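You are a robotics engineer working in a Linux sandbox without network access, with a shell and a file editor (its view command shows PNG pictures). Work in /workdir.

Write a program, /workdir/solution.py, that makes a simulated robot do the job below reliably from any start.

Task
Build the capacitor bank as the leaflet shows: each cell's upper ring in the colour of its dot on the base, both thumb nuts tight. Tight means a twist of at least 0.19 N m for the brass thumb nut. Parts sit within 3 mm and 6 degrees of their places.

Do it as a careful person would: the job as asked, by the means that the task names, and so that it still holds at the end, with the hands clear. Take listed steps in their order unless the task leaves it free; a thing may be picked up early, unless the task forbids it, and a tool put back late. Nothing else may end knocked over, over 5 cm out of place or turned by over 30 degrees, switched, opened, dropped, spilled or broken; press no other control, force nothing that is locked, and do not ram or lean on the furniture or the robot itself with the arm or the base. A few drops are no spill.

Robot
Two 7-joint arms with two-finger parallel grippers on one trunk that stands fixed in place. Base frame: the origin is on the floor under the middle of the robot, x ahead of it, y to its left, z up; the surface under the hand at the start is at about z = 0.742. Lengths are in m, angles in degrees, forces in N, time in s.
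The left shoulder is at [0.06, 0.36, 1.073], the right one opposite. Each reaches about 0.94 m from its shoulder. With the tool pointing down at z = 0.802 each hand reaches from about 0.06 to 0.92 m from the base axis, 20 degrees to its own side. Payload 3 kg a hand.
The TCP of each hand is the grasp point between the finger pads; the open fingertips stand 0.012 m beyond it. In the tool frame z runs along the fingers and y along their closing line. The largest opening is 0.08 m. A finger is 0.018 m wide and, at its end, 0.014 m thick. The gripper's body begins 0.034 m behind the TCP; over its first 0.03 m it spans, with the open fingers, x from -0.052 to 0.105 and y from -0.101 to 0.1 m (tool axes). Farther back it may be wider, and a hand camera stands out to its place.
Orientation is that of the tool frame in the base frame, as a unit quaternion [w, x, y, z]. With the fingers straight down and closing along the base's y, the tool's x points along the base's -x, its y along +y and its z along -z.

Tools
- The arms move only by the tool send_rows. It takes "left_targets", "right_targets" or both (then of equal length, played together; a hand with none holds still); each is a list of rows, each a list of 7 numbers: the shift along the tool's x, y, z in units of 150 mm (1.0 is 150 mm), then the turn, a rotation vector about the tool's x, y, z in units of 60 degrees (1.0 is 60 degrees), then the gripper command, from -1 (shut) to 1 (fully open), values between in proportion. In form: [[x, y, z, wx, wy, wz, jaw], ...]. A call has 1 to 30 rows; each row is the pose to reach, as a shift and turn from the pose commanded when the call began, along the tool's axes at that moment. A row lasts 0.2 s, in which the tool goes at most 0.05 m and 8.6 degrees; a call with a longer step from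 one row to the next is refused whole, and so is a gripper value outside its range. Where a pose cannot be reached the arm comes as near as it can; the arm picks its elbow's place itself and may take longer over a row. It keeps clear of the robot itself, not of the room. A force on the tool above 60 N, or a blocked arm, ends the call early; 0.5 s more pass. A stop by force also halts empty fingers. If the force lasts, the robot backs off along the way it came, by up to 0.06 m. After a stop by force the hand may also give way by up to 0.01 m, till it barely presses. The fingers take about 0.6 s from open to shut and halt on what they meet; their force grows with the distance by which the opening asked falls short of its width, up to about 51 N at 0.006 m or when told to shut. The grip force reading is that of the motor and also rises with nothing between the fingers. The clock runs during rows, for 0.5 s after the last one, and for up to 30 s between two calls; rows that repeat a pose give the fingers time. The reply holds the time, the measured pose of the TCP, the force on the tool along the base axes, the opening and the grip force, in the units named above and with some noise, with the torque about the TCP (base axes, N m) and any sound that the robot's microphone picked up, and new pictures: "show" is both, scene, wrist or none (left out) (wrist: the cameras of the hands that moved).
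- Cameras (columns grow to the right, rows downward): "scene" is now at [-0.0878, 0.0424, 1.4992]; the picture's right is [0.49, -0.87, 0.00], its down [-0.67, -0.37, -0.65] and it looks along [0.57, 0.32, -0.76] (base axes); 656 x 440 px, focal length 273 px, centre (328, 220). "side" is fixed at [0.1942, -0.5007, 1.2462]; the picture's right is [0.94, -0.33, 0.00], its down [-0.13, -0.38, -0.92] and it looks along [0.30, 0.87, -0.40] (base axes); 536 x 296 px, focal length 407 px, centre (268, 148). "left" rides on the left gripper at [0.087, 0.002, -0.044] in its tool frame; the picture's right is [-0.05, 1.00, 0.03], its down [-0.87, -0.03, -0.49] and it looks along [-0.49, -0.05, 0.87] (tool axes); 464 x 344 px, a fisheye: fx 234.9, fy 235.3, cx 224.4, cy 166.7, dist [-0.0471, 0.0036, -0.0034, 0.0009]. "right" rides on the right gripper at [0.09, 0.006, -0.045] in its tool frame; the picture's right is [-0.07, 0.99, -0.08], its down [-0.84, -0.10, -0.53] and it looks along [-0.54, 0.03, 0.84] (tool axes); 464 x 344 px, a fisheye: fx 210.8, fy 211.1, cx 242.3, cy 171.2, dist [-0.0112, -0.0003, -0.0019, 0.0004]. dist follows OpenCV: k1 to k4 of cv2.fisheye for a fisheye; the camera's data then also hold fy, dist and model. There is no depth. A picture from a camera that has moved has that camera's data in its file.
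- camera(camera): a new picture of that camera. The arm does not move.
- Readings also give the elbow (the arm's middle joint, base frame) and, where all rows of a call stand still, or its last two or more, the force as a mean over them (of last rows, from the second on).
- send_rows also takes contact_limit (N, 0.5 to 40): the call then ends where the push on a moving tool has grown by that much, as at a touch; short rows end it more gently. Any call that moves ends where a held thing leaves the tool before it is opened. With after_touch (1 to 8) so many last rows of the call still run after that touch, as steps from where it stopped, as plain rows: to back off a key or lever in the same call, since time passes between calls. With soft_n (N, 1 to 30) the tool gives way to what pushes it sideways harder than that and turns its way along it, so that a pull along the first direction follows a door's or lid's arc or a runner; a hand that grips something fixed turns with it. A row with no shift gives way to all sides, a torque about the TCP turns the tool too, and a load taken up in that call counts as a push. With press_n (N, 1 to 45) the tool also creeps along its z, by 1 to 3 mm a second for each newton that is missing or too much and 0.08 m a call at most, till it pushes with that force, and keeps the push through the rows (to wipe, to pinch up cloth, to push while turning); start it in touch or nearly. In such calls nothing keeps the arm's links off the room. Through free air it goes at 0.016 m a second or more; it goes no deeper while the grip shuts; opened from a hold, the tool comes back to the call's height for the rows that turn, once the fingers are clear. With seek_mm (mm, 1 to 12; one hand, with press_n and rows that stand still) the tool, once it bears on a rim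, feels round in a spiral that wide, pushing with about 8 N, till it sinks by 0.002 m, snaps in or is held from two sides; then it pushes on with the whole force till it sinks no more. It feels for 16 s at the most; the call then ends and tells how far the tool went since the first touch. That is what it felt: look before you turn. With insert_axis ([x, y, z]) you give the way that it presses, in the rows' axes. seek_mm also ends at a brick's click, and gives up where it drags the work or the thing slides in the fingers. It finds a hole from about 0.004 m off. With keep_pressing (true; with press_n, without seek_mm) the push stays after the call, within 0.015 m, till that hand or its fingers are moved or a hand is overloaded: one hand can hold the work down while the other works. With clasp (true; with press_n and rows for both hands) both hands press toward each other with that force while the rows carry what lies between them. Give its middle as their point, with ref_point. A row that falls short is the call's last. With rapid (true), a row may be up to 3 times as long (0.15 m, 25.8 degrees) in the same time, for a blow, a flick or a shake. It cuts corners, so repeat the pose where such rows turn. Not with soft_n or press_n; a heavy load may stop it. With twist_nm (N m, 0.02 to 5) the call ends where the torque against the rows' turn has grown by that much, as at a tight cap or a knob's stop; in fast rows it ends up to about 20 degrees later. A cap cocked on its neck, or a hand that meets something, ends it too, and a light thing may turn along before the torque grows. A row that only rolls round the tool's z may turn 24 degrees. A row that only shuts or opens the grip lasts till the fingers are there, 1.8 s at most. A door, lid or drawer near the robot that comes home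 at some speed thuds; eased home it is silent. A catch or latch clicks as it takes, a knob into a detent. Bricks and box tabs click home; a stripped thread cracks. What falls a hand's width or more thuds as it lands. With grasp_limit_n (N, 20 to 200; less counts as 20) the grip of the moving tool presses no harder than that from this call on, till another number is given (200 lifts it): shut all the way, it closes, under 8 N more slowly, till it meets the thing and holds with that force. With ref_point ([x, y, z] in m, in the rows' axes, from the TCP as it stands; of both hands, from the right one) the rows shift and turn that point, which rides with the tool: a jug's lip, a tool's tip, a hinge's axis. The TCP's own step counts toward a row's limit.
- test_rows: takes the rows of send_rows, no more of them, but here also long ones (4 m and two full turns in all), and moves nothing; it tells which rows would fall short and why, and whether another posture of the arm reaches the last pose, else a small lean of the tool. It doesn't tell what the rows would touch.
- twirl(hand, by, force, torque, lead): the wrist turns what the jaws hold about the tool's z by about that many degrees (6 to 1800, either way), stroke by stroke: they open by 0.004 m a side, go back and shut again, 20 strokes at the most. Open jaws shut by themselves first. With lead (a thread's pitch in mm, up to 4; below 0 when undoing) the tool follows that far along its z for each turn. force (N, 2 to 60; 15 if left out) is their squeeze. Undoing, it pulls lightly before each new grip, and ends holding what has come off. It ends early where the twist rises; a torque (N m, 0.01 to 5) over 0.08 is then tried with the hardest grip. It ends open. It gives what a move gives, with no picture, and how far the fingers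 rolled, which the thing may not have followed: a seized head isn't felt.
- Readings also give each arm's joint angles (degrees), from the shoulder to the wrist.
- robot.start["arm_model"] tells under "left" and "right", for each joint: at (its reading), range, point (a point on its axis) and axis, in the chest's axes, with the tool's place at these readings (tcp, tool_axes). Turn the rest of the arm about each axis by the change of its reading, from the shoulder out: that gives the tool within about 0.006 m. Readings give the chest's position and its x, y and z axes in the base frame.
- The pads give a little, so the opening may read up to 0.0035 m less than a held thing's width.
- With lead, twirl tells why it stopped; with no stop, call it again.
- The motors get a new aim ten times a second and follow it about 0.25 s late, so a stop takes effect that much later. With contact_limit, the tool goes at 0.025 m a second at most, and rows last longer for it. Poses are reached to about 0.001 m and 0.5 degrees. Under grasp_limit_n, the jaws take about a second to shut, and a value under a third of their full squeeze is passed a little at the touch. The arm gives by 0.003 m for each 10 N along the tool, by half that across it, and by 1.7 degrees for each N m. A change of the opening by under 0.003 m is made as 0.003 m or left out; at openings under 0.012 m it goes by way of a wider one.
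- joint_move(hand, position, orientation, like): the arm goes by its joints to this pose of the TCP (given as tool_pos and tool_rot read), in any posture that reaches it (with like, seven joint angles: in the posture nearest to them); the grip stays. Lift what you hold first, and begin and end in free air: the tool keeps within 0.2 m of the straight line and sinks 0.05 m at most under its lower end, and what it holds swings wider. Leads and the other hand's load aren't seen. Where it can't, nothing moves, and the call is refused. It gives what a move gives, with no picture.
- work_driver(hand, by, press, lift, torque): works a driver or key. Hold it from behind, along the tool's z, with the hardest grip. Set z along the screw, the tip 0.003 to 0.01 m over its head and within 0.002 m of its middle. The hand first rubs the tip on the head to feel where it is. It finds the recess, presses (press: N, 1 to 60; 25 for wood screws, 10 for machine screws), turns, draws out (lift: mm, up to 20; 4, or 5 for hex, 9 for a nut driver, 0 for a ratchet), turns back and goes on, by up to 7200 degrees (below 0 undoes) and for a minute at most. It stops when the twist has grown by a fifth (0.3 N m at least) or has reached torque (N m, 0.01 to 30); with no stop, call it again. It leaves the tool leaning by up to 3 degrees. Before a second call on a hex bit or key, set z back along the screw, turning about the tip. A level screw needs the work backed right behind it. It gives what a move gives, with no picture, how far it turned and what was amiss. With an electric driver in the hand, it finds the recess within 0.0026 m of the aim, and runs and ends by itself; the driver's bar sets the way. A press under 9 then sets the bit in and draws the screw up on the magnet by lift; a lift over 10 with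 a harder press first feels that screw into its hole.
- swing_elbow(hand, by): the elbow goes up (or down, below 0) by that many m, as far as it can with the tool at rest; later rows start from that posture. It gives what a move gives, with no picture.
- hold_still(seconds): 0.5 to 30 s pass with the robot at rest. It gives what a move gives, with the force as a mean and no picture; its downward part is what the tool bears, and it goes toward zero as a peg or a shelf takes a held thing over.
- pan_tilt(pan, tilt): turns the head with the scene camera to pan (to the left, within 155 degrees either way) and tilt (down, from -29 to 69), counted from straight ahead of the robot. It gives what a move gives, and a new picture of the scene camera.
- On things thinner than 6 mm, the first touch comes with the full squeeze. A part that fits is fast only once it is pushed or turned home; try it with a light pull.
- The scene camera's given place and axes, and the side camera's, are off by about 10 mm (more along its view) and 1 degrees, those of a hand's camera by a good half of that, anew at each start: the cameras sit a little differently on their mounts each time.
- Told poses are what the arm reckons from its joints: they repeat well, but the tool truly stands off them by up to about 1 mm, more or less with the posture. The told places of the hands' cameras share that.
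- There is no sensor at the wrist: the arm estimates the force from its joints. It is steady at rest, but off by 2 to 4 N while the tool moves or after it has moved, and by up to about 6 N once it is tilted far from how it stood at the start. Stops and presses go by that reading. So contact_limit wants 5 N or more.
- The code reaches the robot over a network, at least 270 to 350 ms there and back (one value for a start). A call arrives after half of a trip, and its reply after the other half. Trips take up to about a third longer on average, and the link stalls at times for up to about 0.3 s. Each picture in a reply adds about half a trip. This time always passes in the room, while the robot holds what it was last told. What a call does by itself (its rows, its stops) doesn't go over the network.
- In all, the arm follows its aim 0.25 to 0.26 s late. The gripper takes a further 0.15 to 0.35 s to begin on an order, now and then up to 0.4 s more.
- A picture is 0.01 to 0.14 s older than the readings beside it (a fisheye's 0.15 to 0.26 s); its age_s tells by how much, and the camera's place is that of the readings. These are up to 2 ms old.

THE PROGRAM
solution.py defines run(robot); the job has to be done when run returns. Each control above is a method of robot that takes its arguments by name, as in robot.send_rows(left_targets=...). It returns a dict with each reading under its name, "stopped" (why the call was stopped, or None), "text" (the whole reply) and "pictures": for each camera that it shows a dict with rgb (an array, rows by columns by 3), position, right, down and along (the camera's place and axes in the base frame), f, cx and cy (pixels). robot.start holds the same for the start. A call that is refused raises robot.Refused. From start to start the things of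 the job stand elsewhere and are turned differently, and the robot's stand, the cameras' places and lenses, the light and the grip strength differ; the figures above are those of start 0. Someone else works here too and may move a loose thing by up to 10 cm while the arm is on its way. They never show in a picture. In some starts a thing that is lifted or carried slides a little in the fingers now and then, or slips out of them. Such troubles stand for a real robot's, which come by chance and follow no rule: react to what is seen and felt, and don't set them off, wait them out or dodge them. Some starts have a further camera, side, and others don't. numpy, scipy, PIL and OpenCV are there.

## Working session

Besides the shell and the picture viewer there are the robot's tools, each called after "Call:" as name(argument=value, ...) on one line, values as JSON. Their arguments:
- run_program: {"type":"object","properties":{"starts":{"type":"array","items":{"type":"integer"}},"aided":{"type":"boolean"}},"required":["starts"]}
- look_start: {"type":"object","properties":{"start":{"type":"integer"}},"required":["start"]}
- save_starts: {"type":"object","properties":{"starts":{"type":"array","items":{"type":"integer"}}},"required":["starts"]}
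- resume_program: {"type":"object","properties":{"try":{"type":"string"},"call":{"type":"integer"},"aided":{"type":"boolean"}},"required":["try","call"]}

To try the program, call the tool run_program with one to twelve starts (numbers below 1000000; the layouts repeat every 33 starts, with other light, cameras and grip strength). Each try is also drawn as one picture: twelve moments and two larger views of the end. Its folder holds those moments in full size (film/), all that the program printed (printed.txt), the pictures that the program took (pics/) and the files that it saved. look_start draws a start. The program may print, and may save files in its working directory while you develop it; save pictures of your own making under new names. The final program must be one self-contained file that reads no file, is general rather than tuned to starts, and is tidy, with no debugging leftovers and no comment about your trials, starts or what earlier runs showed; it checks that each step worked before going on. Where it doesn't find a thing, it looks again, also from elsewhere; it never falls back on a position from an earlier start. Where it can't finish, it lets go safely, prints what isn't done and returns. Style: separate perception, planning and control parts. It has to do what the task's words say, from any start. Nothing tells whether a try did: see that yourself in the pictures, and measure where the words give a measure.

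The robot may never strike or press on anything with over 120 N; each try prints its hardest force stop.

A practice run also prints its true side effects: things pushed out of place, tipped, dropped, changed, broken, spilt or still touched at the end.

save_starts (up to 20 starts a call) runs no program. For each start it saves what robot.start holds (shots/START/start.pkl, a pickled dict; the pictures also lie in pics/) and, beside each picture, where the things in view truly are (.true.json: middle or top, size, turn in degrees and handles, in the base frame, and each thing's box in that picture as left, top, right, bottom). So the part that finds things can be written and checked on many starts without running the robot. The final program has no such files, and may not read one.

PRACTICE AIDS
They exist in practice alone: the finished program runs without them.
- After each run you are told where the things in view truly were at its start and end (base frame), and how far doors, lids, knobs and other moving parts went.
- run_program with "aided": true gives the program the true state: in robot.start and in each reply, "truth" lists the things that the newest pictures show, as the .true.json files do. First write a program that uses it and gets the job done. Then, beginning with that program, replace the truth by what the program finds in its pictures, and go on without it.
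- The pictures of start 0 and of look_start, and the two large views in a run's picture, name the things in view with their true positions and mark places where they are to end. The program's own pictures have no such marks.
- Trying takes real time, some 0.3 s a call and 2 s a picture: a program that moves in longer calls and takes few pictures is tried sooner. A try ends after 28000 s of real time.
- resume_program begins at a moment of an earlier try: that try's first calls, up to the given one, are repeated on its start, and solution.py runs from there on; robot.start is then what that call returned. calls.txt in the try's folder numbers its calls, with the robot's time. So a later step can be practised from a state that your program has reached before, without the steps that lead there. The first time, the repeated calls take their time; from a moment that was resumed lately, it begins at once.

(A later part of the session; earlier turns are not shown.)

```bash
cd /workdir; ls; wc -l src/*.py; cat dev/build.py; cat dev/rec.py
```

```text
dev
pics
runs
shots
solution.py
src
start0
v
    96 src/a_head.py
   290 src/b_shapes.py
   143 src/c_view.py
    99 src/d_fit.py
   105 src/d_gcal.py
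   444 src/e_find.py
    62 src/f_aleaflet.py
   114 src/f_kin.py
   424 src/g_plan.py
   101 src/h_arm.py
   151 src/i_move.py
   377 src/j_job.py
  2406 total
import sys,glob
parts=sorted(glob.glob('/workdir/src/*.py'))+['/workdir/dev/'+a+'.py' for a in sys.argv[1:]]
open('/workdir/solution.py','w').write(''.join(open(p).read() for p in parts).rstrip('\n')+'\n')
open('/workdir/dev/sol.py','w').write(''.join(open(p).read() for p in sorted(glob.glob('/workdir/src/*.py'))))


# ---- dev recorder ----
import pickle as _pk, contextlib as _cl, time as _time, sys as _sys, traceback as _tb
np.set_printoptions(suppress=True, precision=2, linewidth=200)
LOG = []; TRACE = []; _NOW = [0]; _LAST = [0]; LIMIT = 2800; CALLS = 1300; _SEEN = set()
def trace(tag, *a):
    if tag == 'note': print(f'   [{len(LOG)-1}]', *[round(x, 1) if isinstance(x, float) else x.round(1) if isinstance(x, np.ndarray) else x for x in a]); return
    if tag == 'state':
        J = a[0]; S = J.scene; p = J.plan; slots = sum(J.steps, [])
        TRACE.append((len(LOG)-1, tag, dict(base=S.base, scale=S.scale, mat=S.mat, bench=S.bench, area=(S.area.x, S.area.y),
            fixtures={k: (s.frame, s.half, s.round, s.holes) for k, s in S.fixtures.items()}, parts=[(q.kind, q.frame, q.built_in) for q in S.parts],
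            slots=[s.part and S.parts.index(s.part) for s in slots], arms=[(r.eye.correction, r.parked, r.asked, r.asked_opening, r.load and S.parts.index(r.load), r.held, r.slack) for r in J.arms],
            plan=p and p.arm.load and (J.arms.index(p.arm), p.grip.tool, p.grip.width, p.grip.final, p.take, p.leave, p.slot and slots.index(p.slot), p.tries))))
        if _NOW[0] > LIMIT or len(LOG) > CALLS: raise Trouble('dev limit')
        return
    if tag == 'plan':
        if a[0] is _LAST[0]: return
        _LAST[0] = a[0]
        p = a[0]; print(f'   [{len(LOG)-1}] t={_NOW[0]:.0f} cost {p.cost:.1f} at {p.part.frame[:3,3]*1e3} tilt {angle_between(p.take[:3,2],-Z):.0f}/{angle_between(p.leave[:3,2],-Z):.0f} grip {p.grip.tool[:3,3]*1e3}')
        TRACE.append((len(LOG)-1, tag, p.part.kind, p.take, p.leave, p.grip.tool, p.slot and p.slot.name)); return
    kind, shape, guess, frame, views, screens, support, sure = a
    v = views[0]; R = v.tool[:3, :3].T if tag == 'held' else np.eye(3)
    print(f'      [{len(LOG)-1}] ~{tag} {kind} d {(R@(frame-guess)[:3,3]*1e3).round(1)} r {(R@rotation_vector(frame[:3,:3]@guess[:3,:3].T)).round(1)} sup {support:.2f} {sure:.2f}')
    TRACE.append((len(LOG)-1, tag, kind, guess, frame, [(s.frame, s.half, s.round, s.holes) for s in screens], support, shape.unit / MM, v.eye.correction))
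class _Rec:
    def __init__(s, robot): s._r = robot; s.start = robot.start; s.Refused = robot.Refused; LOG.append(('start', {}, robot.start))
    def __getattr__(s, name):
        f = getattr(s._r, name)
        def call(**kw):
            try: r = f(**kw)
            except s.Refused as e:
                LOG.append((name, kw, {'refused': str(e)})); print(f'   [{len(LOG)-1}] {name} REFUSED {e}'); raise
            LOG.append((name, kw, r)); _NOW[0] = r.get('clock', _NOW[0])
            if r.get('stopped') and 'as was asked' not in r['stopped']: print(f'   [{len(LOG)-1}] {name} STOP {r["stopped"].split("; the commanded")[0]}')
            for k in r:
                if not k.startswith(('left_', 'right_', 'chest', 'head', 'left joints', 'right joints', 'taken', 'stopped')) and k not in ('text', 'clock', 'truth', 'pictures') and (k, str(r[k])) not in _SEEN: _SEEN.add((k, str(r[k]))); print(f'   [{len(LOG)-1}] KEY {k}: {r[k]}')
            return r
        return call
_run = run
def run(robot):
    try:
        with open('out.txt', 'w', buffering=1) as f, _cl.redirect_stdout(f):
            try: _run(_Rec(robot))
            except Exception: _tb.print_exc(file=f)
            print('cpu', round(_time.process_time(), 1))
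    finally: _pk.dump(LOG, open('log.pkl', 'wb')); _pk.dump(TRACE, open('trace.pkl', 'wb'))
    print(''.join(open('out.txt').readlines()[-2:])[-250:])
```

```bash
cd /workdir; cat src/j_job.py
```

```text
# ======================================================================================
# The job: handling parts
# ======================================================================================

PUSH = {"link": 6, "frame": 10, "bar": 10, "cell": 10, "red post": 7, "black post": 7, "nut": 6}
ASIDE = np.array([(0, 0), (0, 0), (1.3, 0), (-1.3, 0), (0, 1.2), (0, -1.2), (2.6, 0), (-2.6, 0)]) * MM


class Fitter:
    """Takes parts, builds them in and sets them down, and checks each of these moves."""

    def __init__(self, mover):
        self.mover, self.planner, self.scene = mover, mover.planner, mover.scene

    def close_in(self, plan, views):
        """Finds the part that is to be taken, and moves the planned grip along with it."""
        part, seen = plan.part, self.scene.see_resting(plan.part, views)
        if seen is None:
            raise Trouble(f"the {part.kind} is not where it was")
        tool, part.frame = seen @ inverse(part.frame) @ plan.take, seen
        if not is_near(tool, plan.take, 8 * MM):
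            raise Trouble(f"the {part.kind} has moved a little")
        plan.take = tool

    def take(self, plan):
        arm, part, near = plan.arm, plan.part, 0.03 * way_out(plan.take)
        self.mover.go_over(arm, shifted(plan.take, near))
        gap = finger_gaps(self.scene.solids(part), plan.take[None], plan.grip.width)[0]
        arm.set_fingers(plan.grip.width + max(gap, GAPS[-1]))
        from_afar = arm.look()
        self.close_in(plan, [from_afar])
        self.mover.descend(arm, shifted(plan.take, near))
        self.close_in(plan, [from_afar, arm.look()])
        arm.feel(shifted(plan.take, 0.9 * near), plan.take, stride=5 * MM, limit=8)
        if not arm.is_at(plan.take, 3 * MM):
            raise Trouble(f"the fingers did not get round the {part.kind}")
        arm.set_fingers(0)
        trace("note", "grip", arm.opening * 1e3, plan.grip.width * 1e3, gap * 1e3)
        if not -5 * MM < arm.opening - plan.grip.width < 10 * MM:
            arm.set_fingers(plan.grip.width + max(gap, GAPS[-1]))
            raise Trouble(f"the fingers did not close on the {part.kind}")
        square = shifted(inverse(plan.grip.tool), (inverse(arm.tool) @ plan.take)[:3, 3] * [1, 0, 1])
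        axes = square[:3, 2], (inverse(plan.take) @ part.frame)[:3, 2]
        arm.load, arm.slack = part, angle_between(*axes)
        arm.held = pose(rotation=turn(unit(np.cross(*axes)), 0.7 * arm.slack)) @ square
        self.mover.ascend(arm)
        self.check_load(arm)

    def check_load(self, arm):
        """Looks how the part lies in the fingers. Returns that view."""
        view = arm.look()
        held = None if arm.dropped() else self.scene.see_held(arm.load, arm.held, arm.slack, view)
        if held is None:
            raise Trouble(f"the {arm.load.kind} has slipped")
        arm.held, arm.load.frame = held, arm.tool @ held
        return view

    def sight(self, plan, overhead=True):
        """Looks at the load and the bank. Returns by how much the arm misjudges its pose."""
        view, hidden = self.check_load(plan.arm), overhead and plan.slot.kind == "bar"
        if not (hidden or self.scene.see_bank([view])) and self.scene.should_show_bank(view):
            raise Trouble("the bank is not where it was")
        return view.drift

    def aim(self, plan, drift):
        """The tool pose that puts the load into its slot."""
        tool = inverse(drift) @ plan.slot.aim(self.scene) @ plan.spin @ inverse(plan.arm.held)
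        if not (plan.holds_as_planned() or self.planner.allows(plan, tool)):
            raise Trouble(f"the {plan.part.kind} has slid too far in the fingers")
        return tool

    def bring_over_slot(self, plan):
        """Brings the load to just over its slot."""
        arm, slot, scene = plan.arm, plan.slot, self.scene
        plan.spin = inverse(slot.pose(scene)) @ plan.leave @ inverse(plan.grip.tool)
        self.mover.go_over(arm, shifted(plan.leave, -0.1 * scene.base[:3, 1] * (slot.kind == "bar")))  # a bar would hide the bank
        drift = self.sight(plan, overhead=False)
        if slot.kind == "bar":
            self.mover.go_over(arm, plan.leave)
        self.mover.descend(arm, shifted(self.aim(plan, drift), (slot.ledges[0] * scene.unit + (14 if slot.kind == "cell" else 6) * MM) * Z))

    def sink(self, plan, tool, goal):
        """Lowers the load toward a height over its slot, till it touches. Returns the height at which it is seen."""
        arm, slot, height = plan.arm, plan.slot, (plan.arm.asked - tool)[2, 3]
        heights = min(goal + 0.02, height), min(goal, height)
        arm.feel(*[shifted(arm.asked, (to - height) * Z) for to in heights], stride=[5 * MM, 1.5 * MM], limit=PUSH[slot.kind])
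        across, above, askew = slot.miss(self.scene, self.sight(plan) @ arm.load.frame)
        trace("note", "sink", (arm.tool - tool)[:3, 3] * 1e3, bool(arm.stopped), "miss", np.array([across * 1e3, above * 1e3, askew]))
        return above if across < 6 * MM else np.inf

    def lower(self, plan, tool):
        """Lowers the load into its slot, feeling for the way in where it catches. Tells whether it got home."""
        arm, ledges = plan.arm, np.array(plan.slot.ledges) * self.scene.unit
        arm.feel(shifted(tool, (arm.asked - tool)[2, 3] * Z), shifted(tool, (ledges[0] + 2.5 * MM) * Z))
        if plan.slot.kind in BEAMS:  # caught at one end, a beam would swivel in the fingers rather than stop the arm
            return self.sink(plan, tool, ledges[0] - 9 * MM) < ledges[0] - 3 * MM and -2.5 * MM < self.sink(plan, tool, -4 * MM) < 5 * MM
        above = self.sink(plan, tool, -MM)
        for _ in ledges:
            if 0.55 * ledges[-1] < above < ledges[0] + 3 * MM:
                self.scene.move_base(shifted(self.scene.base, arm.seek()))  # once the load is in, the loose base goes along
                above = self.sink(plan, tool, -MM)
        return above < ledges[-1] - 0.8 * MM

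    def insert(self, plan):
        """Puts the load into its slot, and tries again a little aside if it does not go in."""
        arm, slot = plan.arm, plan.slot
        line_of_sight = turn(Z, heading(plan.leave[:3, :3] @ arm.eye.mount[:3, 3]))[:, :2]
        for aside in ASIDE if slot.kind in BEAMS else ASIDE[:4]:
            tool = shifted(self.aim(plan, self.sight(plan)), line_of_sight @ aside)
            if self.lower(plan, tool):
                return
            arm.feel(shifted(arm.asked, max((tool - arm.asked)[2, 3] + slot.ledges[0] * self.scene.unit + 6 * MM, 4 * MM) * Z), limit=20)
        raise Trouble(f"the {slot.name} does not go in")

    def draw_base(self, plan, way):
        """Draws the base along by the part that sits in it and is still held."""
        for _ in range(4):  # the force counts only at rest: a stretched arm that moves reads pushes that are not there
            start = plan.arm.tool
            plan.arm.line(shifted(plan.arm.asked, way / 4), stride=1.5 * MM)
            self.scene.move_base(shifted(self.scene.base, (plan.arm.tool - start)[:3, 3]))
            self.sight(plan)
            if plan.arm.stopped or length(plan.arm.force) > 25:
                return

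    def let_go(self, plan):
        arm = plan.arm
        gap = finger_gaps(self.scene.solids(plan.part), arm.tool[None], plan.grip.width)[0]
        arm.set_fingers(max(plan.grip.width, arm.opening) + np.clip(gap, GAPS[-1], GAPS[1]))
        plan.part.frame, arm.load = arm.tool @ arm.held, None

    def build_in(self, plan):
        self.bring_over_slot(plan)
        self.insert(plan)
        if (plan.slot.kind, plan.slot.x) == ("link", 0) and length(self.planner.base_shift()) > 0.02:
            self.draw_base(plan, self.planner.base_shift())
        self.let_go(plan)
        self.mover.ascend(plan.arm)

    def set_down(self, plan):
        arm, part = plan.arm, plan.part
        self.mover.go_over(arm, plan.leave)
        tool = plan.leave @ inverse(plan.grip.tool) @ inverse(arm.held)
        self.mover.descend(arm, shifted(tool, 0.025 * Z))
        arm.feel(shifted(tool, 5 * MM * Z), shifted(tool, -3 * MM * Z), stride=[5 * MM, 1.5 * MM], limit=6)
        if arm.dropped() or (arm.tool - tool)[2, 3] > (8 + 4 * plan.tries) * MM:
            raise Trouble(f"the {part.kind} did not get down to its spot")
        self.let_go(plan)
        part.frame = settled(part.kind, self.scene.shapes[part.kind], part.frame, self.scene.bench)
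        self.mover.ascend(arm)


# ======================================================================================
# The job: tightening the nuts
# ======================================================================================

TIGHT = 0.19
TWIST_DOUBT = 0.25  # N m by which a few of the arm's readings may be off


class Tightener:
    """Turns the thumb nuts stroke by stroke, as fingers do."""

    def __init__(self, mover):
        self.mover, self.scene = mover, mover.scene

    def reach(self, slot, stroke):
        """Brings the open fingers round the nut on its rod."""
        scene, arm = self.scene, stroke.arm
        self.mover.go_over(arm, scene.base @ stroke.middle)
        arm.set_fingers(stroke.width + GAPS[2])
        for height in (0.025, 0):
            view = arm.look()
            scene.see_bank([view])
            if scene.see_nut(slot.part, slot.seat(scene), view) is None:
                raise Trouble(f"the {slot.name} is not where it was")
            self.mover.descend(arm, shifted(scene.base @ stroke.middle, height * Z))

    @staticmethod
    def roll(stroke, angles, opening=None):
        """Returns the twist that the arm reads at the end."""
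        if not stroke.arm.roll(angles, opening):
            raise Trouble(f"the hand was stopped at the nut: {stroke.arm.stopped}")
        return stroke.arm.twist

    def roll_back(self, stroke, opening):
        """Opens, rolls back to the start of the stroke and sets the fingers."""
        back = heading((inverse(self.scene.base @ stroke.middle) @ stroke.arm.asked)[:3, 0]) + stroke.sweep / 2
        angles = np.r_[np.linspace(0, -back, 2 + int(abs(back) / 21)), -back]
        self.roll(stroke, [*angles, -back], [stroke.width + GAPS[2]] * len(angles) + [opening])
        if abs(stroke.arm.opening - max(opening, stroke.width)) > 4 * MM:
            raise Trouble("the fingers did not close on the nut")

    def run_down(self, slot, stroke):
        """Spins the nut with a light grip to just short of the bar."""
        nut = slot.part
        while (nut.frame - slot.seat(self.scene))[2, 3] > 1.3 * MM:
            self.roll_back(stroke, stroke.width - 4 * MM)
            self.roll(stroke, np.linspace(0, stroke.sweep, 7)[1:])
            nut.frame = shifted(nut.frame, -stroke.sweep / 360 * THREAD_PITCH * MM * Z)

    def idle_twist(self, stroke):
        """What the arm reads while it rolls with open fingers."""
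        self.roll_back(stroke, stroke.width + GAPS[2])
        return np.mean([self.roll(stroke, [stroke.sweep / 10]) for _ in range(10)])

    def nip_up(self, stroke):
        """Turns on with the whole grip, in steps that shrink as the twist grows. Tells whether the nut got tight.

        That takes a few high readings, many lower ones (the fingers slip), or that the nut drags the whole bank round.
        """
        scene, arm, idle = self.scene, stroke.arm, self.idle_twist(stroke)
        before, twists, step, left = scene.base, [0.0] * 40, 3, 0
        for _ in range(160):
            if left < step:
                self.roll_back(stroke, 0)
                left = stroke.sweep
            twists, left = twists[1:] + [self.roll(stroke, [step]) - idle], left - step
            if step < 20:
                scene.see_bank([arm.look()])
            trace("note", "nip", float(step), f"{twists[-1]:.2f} {idle:.2f}", -heading((inverse(before) @ scene.base)[:3, 0]))
            dragged = heading((inverse(scene.base) @ before)[:3, 0])
            if np.mean(twists[-3:]) > TIGHT + TWIST_DOUBT or np.mean(twists) > TIGHT or dragged > 3:
                return True
            step = min(1.5 * step, np.interp(np.mean(twists[-3:]), [0.07, 0.18, 0.33], [20, 7, 3]))
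        return False

    def turn(self, slot, stroke, fully):
        """Runs a nut down, and nips it up if fully. Tells whether it is tight."""
        try:
            self.reach(slot, stroke)
            self.run_down(slot, stroke)
            return fully and self.nip_up(stroke)
        finally:
            stroke.arm.set_fingers(stroke.width + GAPS[2])
            self.mover.ascend(stroke.arm)


# ======================================================================================
# The job: the leaflet's steps
# ======================================================================================

class Job:
    def __init__(self, robot):
        head = robot.start["pictures"]["scene"]
        looked_at = head["position"] + head["along"] * (ROUGH_BASE_TOP - head["position"][2]) / head["along"][2]
        self.arms, self.steps = [Arm(robot, "left"), Arm(robot, "right")], leaflet_steps()
        self.scene = Scene(pose(looked_at, turn(Z, -90)), 1.0)
        self.planner = Planner(self.scene, self.arms)
        self.mover = Mover(self.planner)
        self.lookout, self.fitter, self.tightener = Lookout(self.mover), Fitter(self.mover), Tightener(self.mover)
        self.plan = None  # the transfer that was last begun
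        self.tight = set()

    def do(self):
        self.lookout.survey()
        for step in self.steps:
            self.complete(step)
        one, other = self.steps[-1]
        self.tighten(other, fully=False)  # one tight nut alone would lever the bar up
        for slot in (one, other):
            if self.tighten(slot, fully=True):
                self.tight.add(slot)

    def complete(self, step):
        """Fills the slots of a step, whatever troubles come up on the way, as long as there is a plan."""
        self.planner.failures, at_a_loss = [], 0
        for _ in range(12 + 3 * len(step)):
            slots = [slot for slot in step if slot.part is None]
            if not slots:
                return
            self.lookout.search(slots)
            trace("state", self)
            try:
                self.advance(slots)
            except Trouble as trouble:
                at_a_loss = 0 if self.plan else at_a_loss + 1
                if at_a_loss == 3:
                    raise
                print(f"trouble: {trouble}")
                self.recover(slots)
        raise Trouble("there were too many troubles")

    def next_transfer(self, slots):
        """Before the first cell goes in, parts are taken out from where the cells would wall them in."""
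        if len(slots) == COUNTS["cell"]:
            for part in self.scene.parts:
                plan = not part.built_in and part.kind != "cell" and self.planner.clearing(part)
                if plan:
                    return plan
        return self.planner.choose(slots)

    def advance(self, slots):
        """Brings one part into one of the slots, or nearer to it."""
        if self.plan and self.plan.arm.load:
            self.plan = self.planner.onward(self.plan, slots if self.plan.tries < 2 else [])
        else:
            self.plan = None
            self.plan = self.next_transfer(slots)
            print(f"{self.plan.arm.side} hand: {self.plan.part.kind} to {self.plan.slot.name if self.plan.slot else 'a free spot'}")
            trace("plan", self.plan)
            self.fitter.take(self.plan)
            if not self.plan.holds_as_planned():
                self.plan = self.planner.onward(self.plan, slots if self.plan.slot else [])
        trace("plan", self.plan)
        if self.plan.slot:
            self.fitter.build_in(self.plan)
            self.lookout.inspect(self.plan.slot, self.plan.part)
        else:
            self.fitter.set_down(self.plan)
            if self.plan.tries:
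                self.lookout.review(self.scene.base[:3, 3])

    def recover(self, slots):
        """Gets the hand clear, looks anew at where the trouble was, and accepts parts that have come to sit right."""
        plan, scene = self.plan, self.scene
        scene.hints = [Part(slot.kind, slot.pose(scene)) for slot in slots]
        try:
            if plan:
                self.planner.failures.append(plan.leave if plan.arm.load else plan.take)
                plan.tries, point = plan.tries + 1, plan.arm.tool[:3, 3]
                self.mover.ascend(plan.arm)
                if plan.arm.load and not plan.arm.dropped():
                    return  # looking round has to wait till the hand is empty
                if plan.arm.load:
                    scene.parts.remove(plan.part)
                    plan.arm.load = None
                self.lookout.review(point)
            else:
                for part in scene.loose(slots[0].kind):
                    self.lookout.review(part.frame[:3, 3])
            for slot in slots:
                for part in scene.loose(slot.kind):
                    if slot.part is None and slot.fits(scene, part, 2):
                        self.lookout.inspect(slot, part)
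        except Trouble as trouble:
            print(f"trouble: {trouble}")

    def tighten(self, slot, fully):
        """Turns a nut down, and tight if fully. Tells whether it is tight."""
        self.planner.failures = []
        for _ in range(4):
            stroke = self.planner.stroke(slot)
            trace("state", self)
            print(f"{stroke.arm.side} hand: turning the {slot.name}")
            try:
                return self.tightener.turn(slot, stroke, fully)
            except Trouble as trouble:
                print(f"trouble: {trouble}")
                self.planner.failures.append(self.scene.base @ stroke.middle)
                self.lookout.review(self.scene.base[:3, 3])
        return False

    def wind_down(self):
        """Sets down what is still held, takes both hands clear, and tells what is not done."""
        for _ in range(4):
            try:
                if self.plan and self.plan.arm.load and not self.plan.arm.dropped():
                    self.planner.failures.append(self.plan.leave)
                    self.mover.ascend(self.plan.arm)
                    self.advance([])
                for arm in self.arms:
                    self.mover.park(arm)
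            except Trouble as trouble:
                print(f"trouble: {trouble}")
        undone = [slot.name for step in self.steps for slot in step if slot.part is None]
        undone += [f"tightening the {slot.name}" for slot in self.steps[-1] if slot not in self.tight]
        print(f"not done: {', '.join(undone)}" if undone else "the bank is built")


def run(robot):
    job = Job(robot)
    try:
        job.do()
    except Trouble as trouble:
        print(f"giving up: {trouble}")
    finally:
        job.wind_down()
```

```bash
cd /workdir; cat src/a_head.py src/f_aleaflet.py src/h_arm.py src/i_move.py
```

```text
"""Builds the capacitor bank of the leaflet with a two-armed robot.

Parts of this file: geometry and the kit's shapes, perception (hand cameras), planning (reach,
clearance, grasps), control (one arm's moves) and the job (the leaflet's steps, each one checked).
Lengths are in m and angles in degrees, except for joint vectors, which are in radians.
"""
import itertools
from dataclasses import dataclass, field, replace
from functools import cached_property, lru_cache
from operator import itemgetter

import cv2
import numpy as np
from scipy import fft, ndimage
from scipy.optimize import least_squares
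from scipy.spatial.transform import Rotation

# ======================================================================================
# Geometry
# ======================================================================================

MM = 0.001
X, Y, Z = np.eye(3)
TOOL_DOWN = np.diag([-1.0, 1.0, -1.0])
inverse = np.linalg.inv
length = np.linalg.norm
first = itemgetter(0)


class Trouble(Exception):
    """A step did not work out."""


def unit(v):
    return v / (length(v, axis=-1, keepdims=True) + 1e-12)


def turn(axis, degrees):
    return Rotation.from_rotvec(np.radians(degrees)[..., None] * np.asarray(axis, float)).as_matrix()


def pose(position=(0, 0, 0), rotation=np.eye(3)):
    """A pose as a 4 x 4 matrix, or a stack of them."""
    result = np.zeros(np.broadcast_shapes(np.shape(position)[:-1], np.shape(rotation)[:-2]) + (4, 4))
    result[..., :3, :3], result[..., :3, 3], result[..., 3, 3] = rotation, position, 1
    return result


def shifted(frame, offset):
    return pose(offset) @ frame


def carry(frame, points):
    """Points given in a frame (or in each of a stack of frames), in that frame's parent."""
    points = np.asarray(points, float)
    if frame.ndim == 2:
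        return points @ frame[:3, :3].T + frame[:3, 3]
    return points @ frame[:, :3, :3].transpose(0, 2, 1) + frame[:, None, :3, 3]


def heading(v):
    return np.degrees(np.arctan2(v[1], v[0]))


def angle_between(a, b):
    return np.degrees(np.arccos(np.clip(np.sum(unit(a) * unit(b), axis=-1), -1, 1)))


def rotation_vector(rotation):
    return Rotation.from_matrix(rotation).as_rotvec(degrees=True)


def blend(a, b, share):
    """The pose that lies a share of the straight way from a to b."""
    swing = turn(rotation_vector(b[:3, :3] @ a[:3, :3].T), share)
    return pose(a[:3, 3] + share * (b[:3, 3] - a[:3, 3]), swing @ a[:3, :3])


def apart(a, b):
    """How far two poses differ, up to a hand's width from their origins."""
    return length(carry(a, 0.05 * np.eye(3)) - carry(b, 0.05 * np.eye(3)), axis=1).max()


def is_near(a, b, within):
    return apart(a, b) < within


def tool_rotation(yaw, pitch=0.0, roll=0.0):
    """Fingers down, the camera facing along yaw; pitch swings the fingers that way too."""
    return turn(Z, yaw) @ turn(Y, -pitch) @ turn(X, roll) @ TOOL_DOWN


def lattice(*axes):
    return np.stack(np.meshgrid(*axes, indexing="ij"), axis=-1)


# ======================================================================================
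# Planning: the leaflet
# ======================================================================================

@dataclass(eq=False)
class Slot:
    """A part's place in the bank (mm, in the base's frame)."""
    name: str
    kind: str
    x: float
    z: float
    ledges: tuple  # how far over its place the part meets things that it may catch on, from the top down
    guides: dict = field(default_factory=dict)  # the slots whose parts it has to fit, and how closely it follows each
    tilt: float = 0
    play: float = 2.4  # how far over its place the part may be seen to rest
    short: float = 0  # how far short of its place to aim: a sinking arm runs outward a little
    part: Part = None

    def pose(self, scene):
        return scene.base @ pose(np.array([self.x, 0, self.z]) * scene.unit, turn(X, self.tilt))

    def seat(self, scene):
        """Where a nut is once it has been turned down."""
        return shifted(self.pose(scene), -NUT_RUN * scene.unit * Z)

    def aim(self, scene):
        """Its pose, moved to suit where its guides really are."""
        shift, skew = -self.short * MM * Y, 0.0
        for guide, share in self.guides.items():
            local, lever = inverse(scene.base) @ guide.part.frame, (self.x - guide.x) * scene.unit
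            shift += share * np.array([local[0, 3] - guide.x * scene.unit, local[1, 3], 0])
            if guide.kind in PLATES:
                shift += share * lever * local[1, 0] / local[0, 0] * Y
            elif lever:
                skew -= share * np.degrees(local[1, 3] / lever)
        return shifted(self.pose(scene), scene.base[:3, :3] @ shift) @ pose(rotation=turn(Z, skew))

    def miss(self, scene, frame):
        """How far a pose is from the slot: across, in height at its worse end, and in degrees."""
        local = inverse(self.pose(scene)) @ frame
        skew = 90 - abs(90 - angle_between(local[:3, 0], X)) if self.kind in PLATES else 0
        height = frame[2, 3] - self.pose(scene)[2, 3] + length(frame[2, :2] * SIZES[self.kind][:2]) * scene.unit / 2
        return length(local[:2, 3]), height, max(skew, angle_between(local[:3, 2], Z))

    def fits(self, scene, part, leeway=1):
        return part.kind == self.kind and (np.abs(self.miss(scene, part.frame)) / leeway < [2.7 * MM, self.play * MM, 5]).all()


def leaflet_steps():
    """The leaflet's steps in their order; within a step the order is free."""
    low_links = [Slot(f"lower link {k + 1}", "link", x, 3, (POCKET_HEIGHT,), short=0.45) for k, x in enumerate(POCKETS)]
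    frame = Slot("cell frame", "frame", 0, SPACER_HEIGHT + 4.5, (ROD_HEIGHT - SPACER_HEIGHT,))
    cells = [Slot(f"cell {k + 1}", "cell", x, 40, (17, 5), {frame: 0.6}, 180 * (k % 2)) for k, x in enumerate(SEATS)]
    top_links = [Slot(f"upper link {k + 1}", "link", PITCH * (2 * k - 1), 77, (5,), dict.fromkeys(cells[2 * k + 1:2 * k + 3], 0.4))
                 for k in range(2)]
    posts = [Slot(kind, kind, cell.x, 85, (5,), {cell: 0.6}) for kind, cell in (("red post", cells[0]), ("black post", cells[5]))]
    bar = Slot("clamp bar", "bar", 0, 84, (ROD_HEIGHT - 80,), dict.fromkeys(posts, 0.15))
    nuts = [Slot(f"{end} thumb nut", "nut", x, 94.5 + NUT_RUN, (ROD_HEIGHT - 88 - NUT_RUN,), play=4.2)
            for end, x in zip(("left", "right"), RODS)]
    return [low_links, [frame], cells, top_links, posts, [bar], nuts]


# ======================================================================================
# Control
# ======================================================================================

class Arm:
    """One arm with its gripper and its camera."""

    def __init__(self, robot, side):
        self.robot, self.side = robot, side
        self.note(robot.start)
        self.kinematics = Kinematics(robot.start["arm_model"][side], np.array(robot.start["chest position"]))
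        self.eye = Eye(robot.start["pictures"][side], self.tool)
        self.asked, self.asked_opening, self.parked = self.tool, MAX_OPENING, False
        self.load, self.held, self.slack = None, None, 0.0  # the part in the fingers, its pose there, how askew it was taken

    def note(self, reply):
        def reading(name):
            return np.array(reply[f"{self.side}_{name}"], float)

        self.tool = pose(reading("tool_pos"), Rotation.from_quat(np.roll(reading("tool_rot"), -1)).as_matrix())
        self.joints, self.force, self.twist = np.radians(reading("joint angles")), reading("force"), reading("moment")[2]
        self.opening, self.stopped = float(reading("grip_width")), reply.get("stopped")
        return reply

    def call(self, control, **arguments):
        try:
            return self.note(getattr(self.robot, control)(**arguments))
        except self.robot.Refused as refusal:
            raise Trouble(f"{control} was refused: {refusal}") from refusal

    def follow(self, poses, opening=None, **options):
        """Runs through tool poses, one a row, with one opening or one for each. Tells whether it got to the end."""
        openings = np.minimum(self.asked_opening if opening is None else opening, np.full(len(poses), MAX_OPENING))
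        self.asked_opening = openings[-1]
        for start in range(0, len(poses), 30):
            path = np.array([self.asked, *poses[start:start + 30]])
            steps, jaws = inverse(self.asked) @ path[1:], 2 * openings[start:start + 30] / MAX_OPENING - 1
            rows = np.c_[steps[:, :3, 3] / 0.15, rotation_vector(steps[:, :3, :3]) / 60, jaws]
            self.call("send_rows", **{f"{self.side}_targets": rows.tolist()}, **options)
            if self.stopped:
                passed = [blend(a, b, share) for a, b in zip(path, path[1:]) for share in np.linspace(0, 1, 40)]
                self.assume(min(passed, key=lambda frame: apart(frame, self.tool)), "row's line" in self.stopped)
                return False
            self.assume(path[-1], self.is_at(path[-1], (1.6 + 0.15 * length(self.force)) * MM))
        return True

    def assume(self, asked, holds):
        """Rows count from the pose last asked for, unless the robot has given that up for the measured one."""
        self.asked = asked if holds else self.tool

    def line(self, *corners, stride=0.035, opening=None, **options):
        """Goes straight from corner to corner, by one stride a row at most."""
        poses, start = [], self.asked
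        for corner, most in zip(corners, np.broadcast_to(stride, len(corners))):
            step = inverse(start) @ corner
            count = 1 + int(max(length(step[:3, 3]) / most, length(rotation_vector(step[:3, :3])) / 6))
            poses, start = poses + [blend(start, corner, (k + 1) / count) for k in range(count)], corner
        return self.follow(poses + poses[-1:], opening, **options)

    def feel(self, *corners, stride=0.01, limit=10):
        """Goes slowly and stops at a touch. Tells whether it got to the end untouched."""
        return self.line(*corners, stride=stride, contact_limit=limit)

    def roll(self, angles, opening=None):
        """Rolls the tool about its own axis to each of these angles in turn, counted from where it stands."""
        return self.follow(self.asked @ pose(rotation=turn(Z, angles)), opening)

    def seek(self):
        """Bears down on the load and feels round in a spiral till it sinks. Returns how far the tool went."""
        start = self.tool
        self.follow([self.asked] * 3, press_n=8, seek_mm=4, insert_axis=(-self.asked[2, :3]).tolist())
        self.asked = self.tool
        return (self.tool - start)[:3, 3]

    def swing(self, tool, joints):
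        """Goes to a tool pose by the joints. Tells whether it got there."""
        try:
            self.call("joint_move", hand=self.side, position=tool[:3, 3].tolist(), like=np.degrees(joints).tolist(),
                      orientation=np.roll(Rotation.from_matrix(tool[:3, :3]).as_quat(), 1).tolist())
            self.assume(tool, self.is_at(tool, 2 * MM))
        except Trouble:
            path = np.linspace(self.joints, joints, 3 + int(np.degrees(abs(joints - self.joints).max()) / 5))
            self.line(*self.kinematics.forward(path[1:-1])[0], tool)
        return not self.stopped and self.is_at(tool, 0.01)

    def dropped(self):
        """Whether the fingers have shut on nothing."""
        return self.opening < 3 * MM

    def is_at(self, tool, within):
        return is_near(self.tool, tool, within)

    def set_fingers(self, opening):
        self.follow([self.asked] * 3, opening)

    def look(self):
        view = View(self.robot.camera(camera=self.side)["pictures"][self.side], self.eye, self.opening)
        self.tool = view.tool
        return view


class Mover:
    """Moves the arms about without touching anything. One arm works at a time, while the other is parked."""

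    def __init__(self, planner):
        self.planner, self.scene, self.arms = planner, planner.scene, planner.arms

    def other(self, arm):
        return self.arms[arm is self.arms[0]]

    def body(self, arm):
        """The hand with its load, as balls in the tool's frame."""
        load = [moved_balls(arm.held, self.scene.shapes[arm.load.kind].balls)] if arm.load else []
        return np.vstack([PALM, finger_balls(arm.opening)] + load)

    def travel(self, arm, stop):
        for tool, joints in self.planner.route(arm, stop, self.body(arm), arm.load):
            arm.parked = False
            if not arm.swing(tool, joints):
                raise Trouble(f"the {arm.side} arm stopped on its way: {arm.stopped}")

    def park(self, arm):
        if not arm.parked:
            self.travel(arm, self.planner.parking(arm))
            arm.parked = True

    def go(self, arm, stop):
        self.park(self.other(arm))
        self.travel(arm, stop)

    def go_over(self, arm, tool):
        self.go(arm, self.planner.standoff(arm, tool, self.body(arm), arm.load))

    @staticmethod
    def descend(arm, tool):
        """From a standoff across to over a pose, and warily down to it."""
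        arm.feel(shifted(tool, (arm.asked - tool)[2, 3] * Z), tool)
        if arm.stopped and not arm.dropped():
            arm.feel(tool, stride=5 * MM)
        if arm.stopped or not arm.is_at(tool, 4 * MM):
            raise Trouble(f"the {arm.side} hand did not get down: {arm.stopped}")

    def ascend(self, arm):
        """Up off a part or with it, and across to a standoff."""
        if arm.parked:
            return
        clear = shifted(arm.asked, 0.025 * (Z if arm.load else way_out(arm.tool)))
        tool, _ = self.planner.standoff(arm, clear, self.body(arm), arm.load, arm.joints)
        arm.line(clear, shifted(clear, (tool - clear)[2, 3] * Z), tool, stride=[0.008, 0.025, 0.025])


# ======================================================================================
# The job: looking round
# ======================================================================================

ROUGH_BASE_TOP = 0.756
SURVEY_PLACES = ([(-0.05, -0.12), (-0.3, -0.12), (-0.32, 0.05), (-0.3, 0.2), (-0.05, 0.1)],
                 [(0.15, -0.12), (0.36, -0.12), (0.36, 0.04), (0.34, 0.19), (0.15, 0.1)])


class Lookout:
    """Takes the hand cameras to where they see what has to be known."""

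    def __init__(self, mover):
        self.mover, self.planner, self.scene, self.arms = mover, mover.planner, mover.scene, mover.arms

    def look_round(self, arm, stops):
        views = []
        for stop in stops:
            try:
                self.mover.go(arm, stop)
            except Trouble as trouble:
                print(f"left out a view: {trouble}")
                continue
            arm.follow([arm.asked] * (1 if arm.asked_opening == MAX_OPENING else 4), MAX_OPENING)
            views.append(arm.look())
        return views

    def find_the_base(self, middle):
        """Looks from high up round a rough guess."""
        left, right = self.arms
        right.parked = right.swing(*self.planner.parking(right))
        for x, y, z, pitch in ((0.03, 0, 0.3, -5), (0.03, 0, 0.3, 15), (-0.03, -0.08, 0.32, 0), (-0.03, 0.06, 0.32, 0), (-0.06, 0, 0.22, 20)):
            reach = middle + [x, y, z] - left.kinematics.shoulder
            tool = pose(left.kinematics.shoulder + reach * min(1, 0.68 / length(reach)), tool_rotation(heading(reach) / 2, pitch))
            if left.swing(tool, left.kinematics.solve(tool[None])[0][0]) and left.follow([tool]):
                found = find_base(left.look(), middle, 0.4)
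                if found:
                    return found
        raise Trouble("the base was not found")

    def calibrate(self, arm, base_known):
        views = []
        for count in (8, 5, 5):
            views += self.look_round(arm, self.planner.calibration_stops(arm, count))
            found = calibrate(arm.eye, views, self.scene.base, self.scene.scale, base_known)
            if found:
                return found
        raise Trouble(f"the {arm.side} camera could not be calibrated")

    def overview(self, arm, places):
        stops = (stop for x, y in places for stop in self.planner.views_of(arm, carry(self.scene.mat, [x, y, 0]), 0.09, 0.28, 1))
        return self.look_round(arm, stops)

    def survey(self):
        """Calibrates each hand's camera on the base's dots, and looks over that hand's half of the bench."""
        scene, (left, right) = self.scene, self.arms
        scene.begin(*self.find_the_base(scene.base[:3, 3]))
        scene.begin(*self.calibrate(left, False))
        views = self.overview(left, SURVEY_PLACES[0])
        self.calibrate(right, True)
        furnished = False
        for arm, places in itertools.islice(itertools.cycle(zip(self.arms, SURVEY_PLACES)), 1, 5):
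            views += self.overview(arm, places)
            furnished, scene.parts = furnished or scene.find_fixtures(views), []
            scene.find_missing(views, scene.area)
            if furnished and not scene.missing():
                break
        scene.add_board()

    def review(self, point):
        """Looks anew at what lies round a point, from several sides."""
        point = np.r_[point[:2], self.scene.bench]
        arm = min(self.arms, key=lambda arm: length((point - arm.kinematics.shoulder)[:2]) + 0.15 * arm.parked)
        views = self.look_round(arm, self.planner.views_of(arm, point, 0.12, 0.25, 4))
        if len(views) > 1:
            self.scene.review(views, self.scene.around(point, 0.22))

    def search(self, slots):
        """Looks over the bench till there is a part for one of these slots."""
        for x, y in itertools.chain(*SURVEY_PLACES * 2):
            if any(self.scene.loose(slot.kind) for slot in slots):
                return
            self.review(carry(self.scene.mat, [x, y, 0]))
        raise Trouble(f"no {slots[0].kind} is to be found")

    def inspect(self, slot, part):
        """Measures from two sides how a part sits, and counts it as built in if it sits right."""
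        scene, reach = self.scene, max(SIZES[part.kind][0] * self.scene.unit / 2, 0.06)
        point = np.r_[part.frame[:2, 3], scene.base[2, 3] + 0.04]
        arm = min(self.arms, key=lambda arm: arm.parked)
        views = scene.see_bank(self.look_round(arm, self.planner.views_of(arm, point, reach, 0.13, 2)))
        seen = scene.see_placed(part, slot.pose(scene), views) if views else None
        if seen is None:
            raise Trouble(f"the {slot.name} is not to be seen in its place")
        part.frame = seen
        trace("note", slot.name, np.array(slot.miss(scene, seen)) * [1e3, 1e3, 1], (inverse(slot.pose(scene)) @ seen)[:3, 3] * 1e3)
        if not slot.fits(scene, part):
            raise Trouble(f"the {slot.name} does not sit right")
        slot.part, part.built_in = part, True
```

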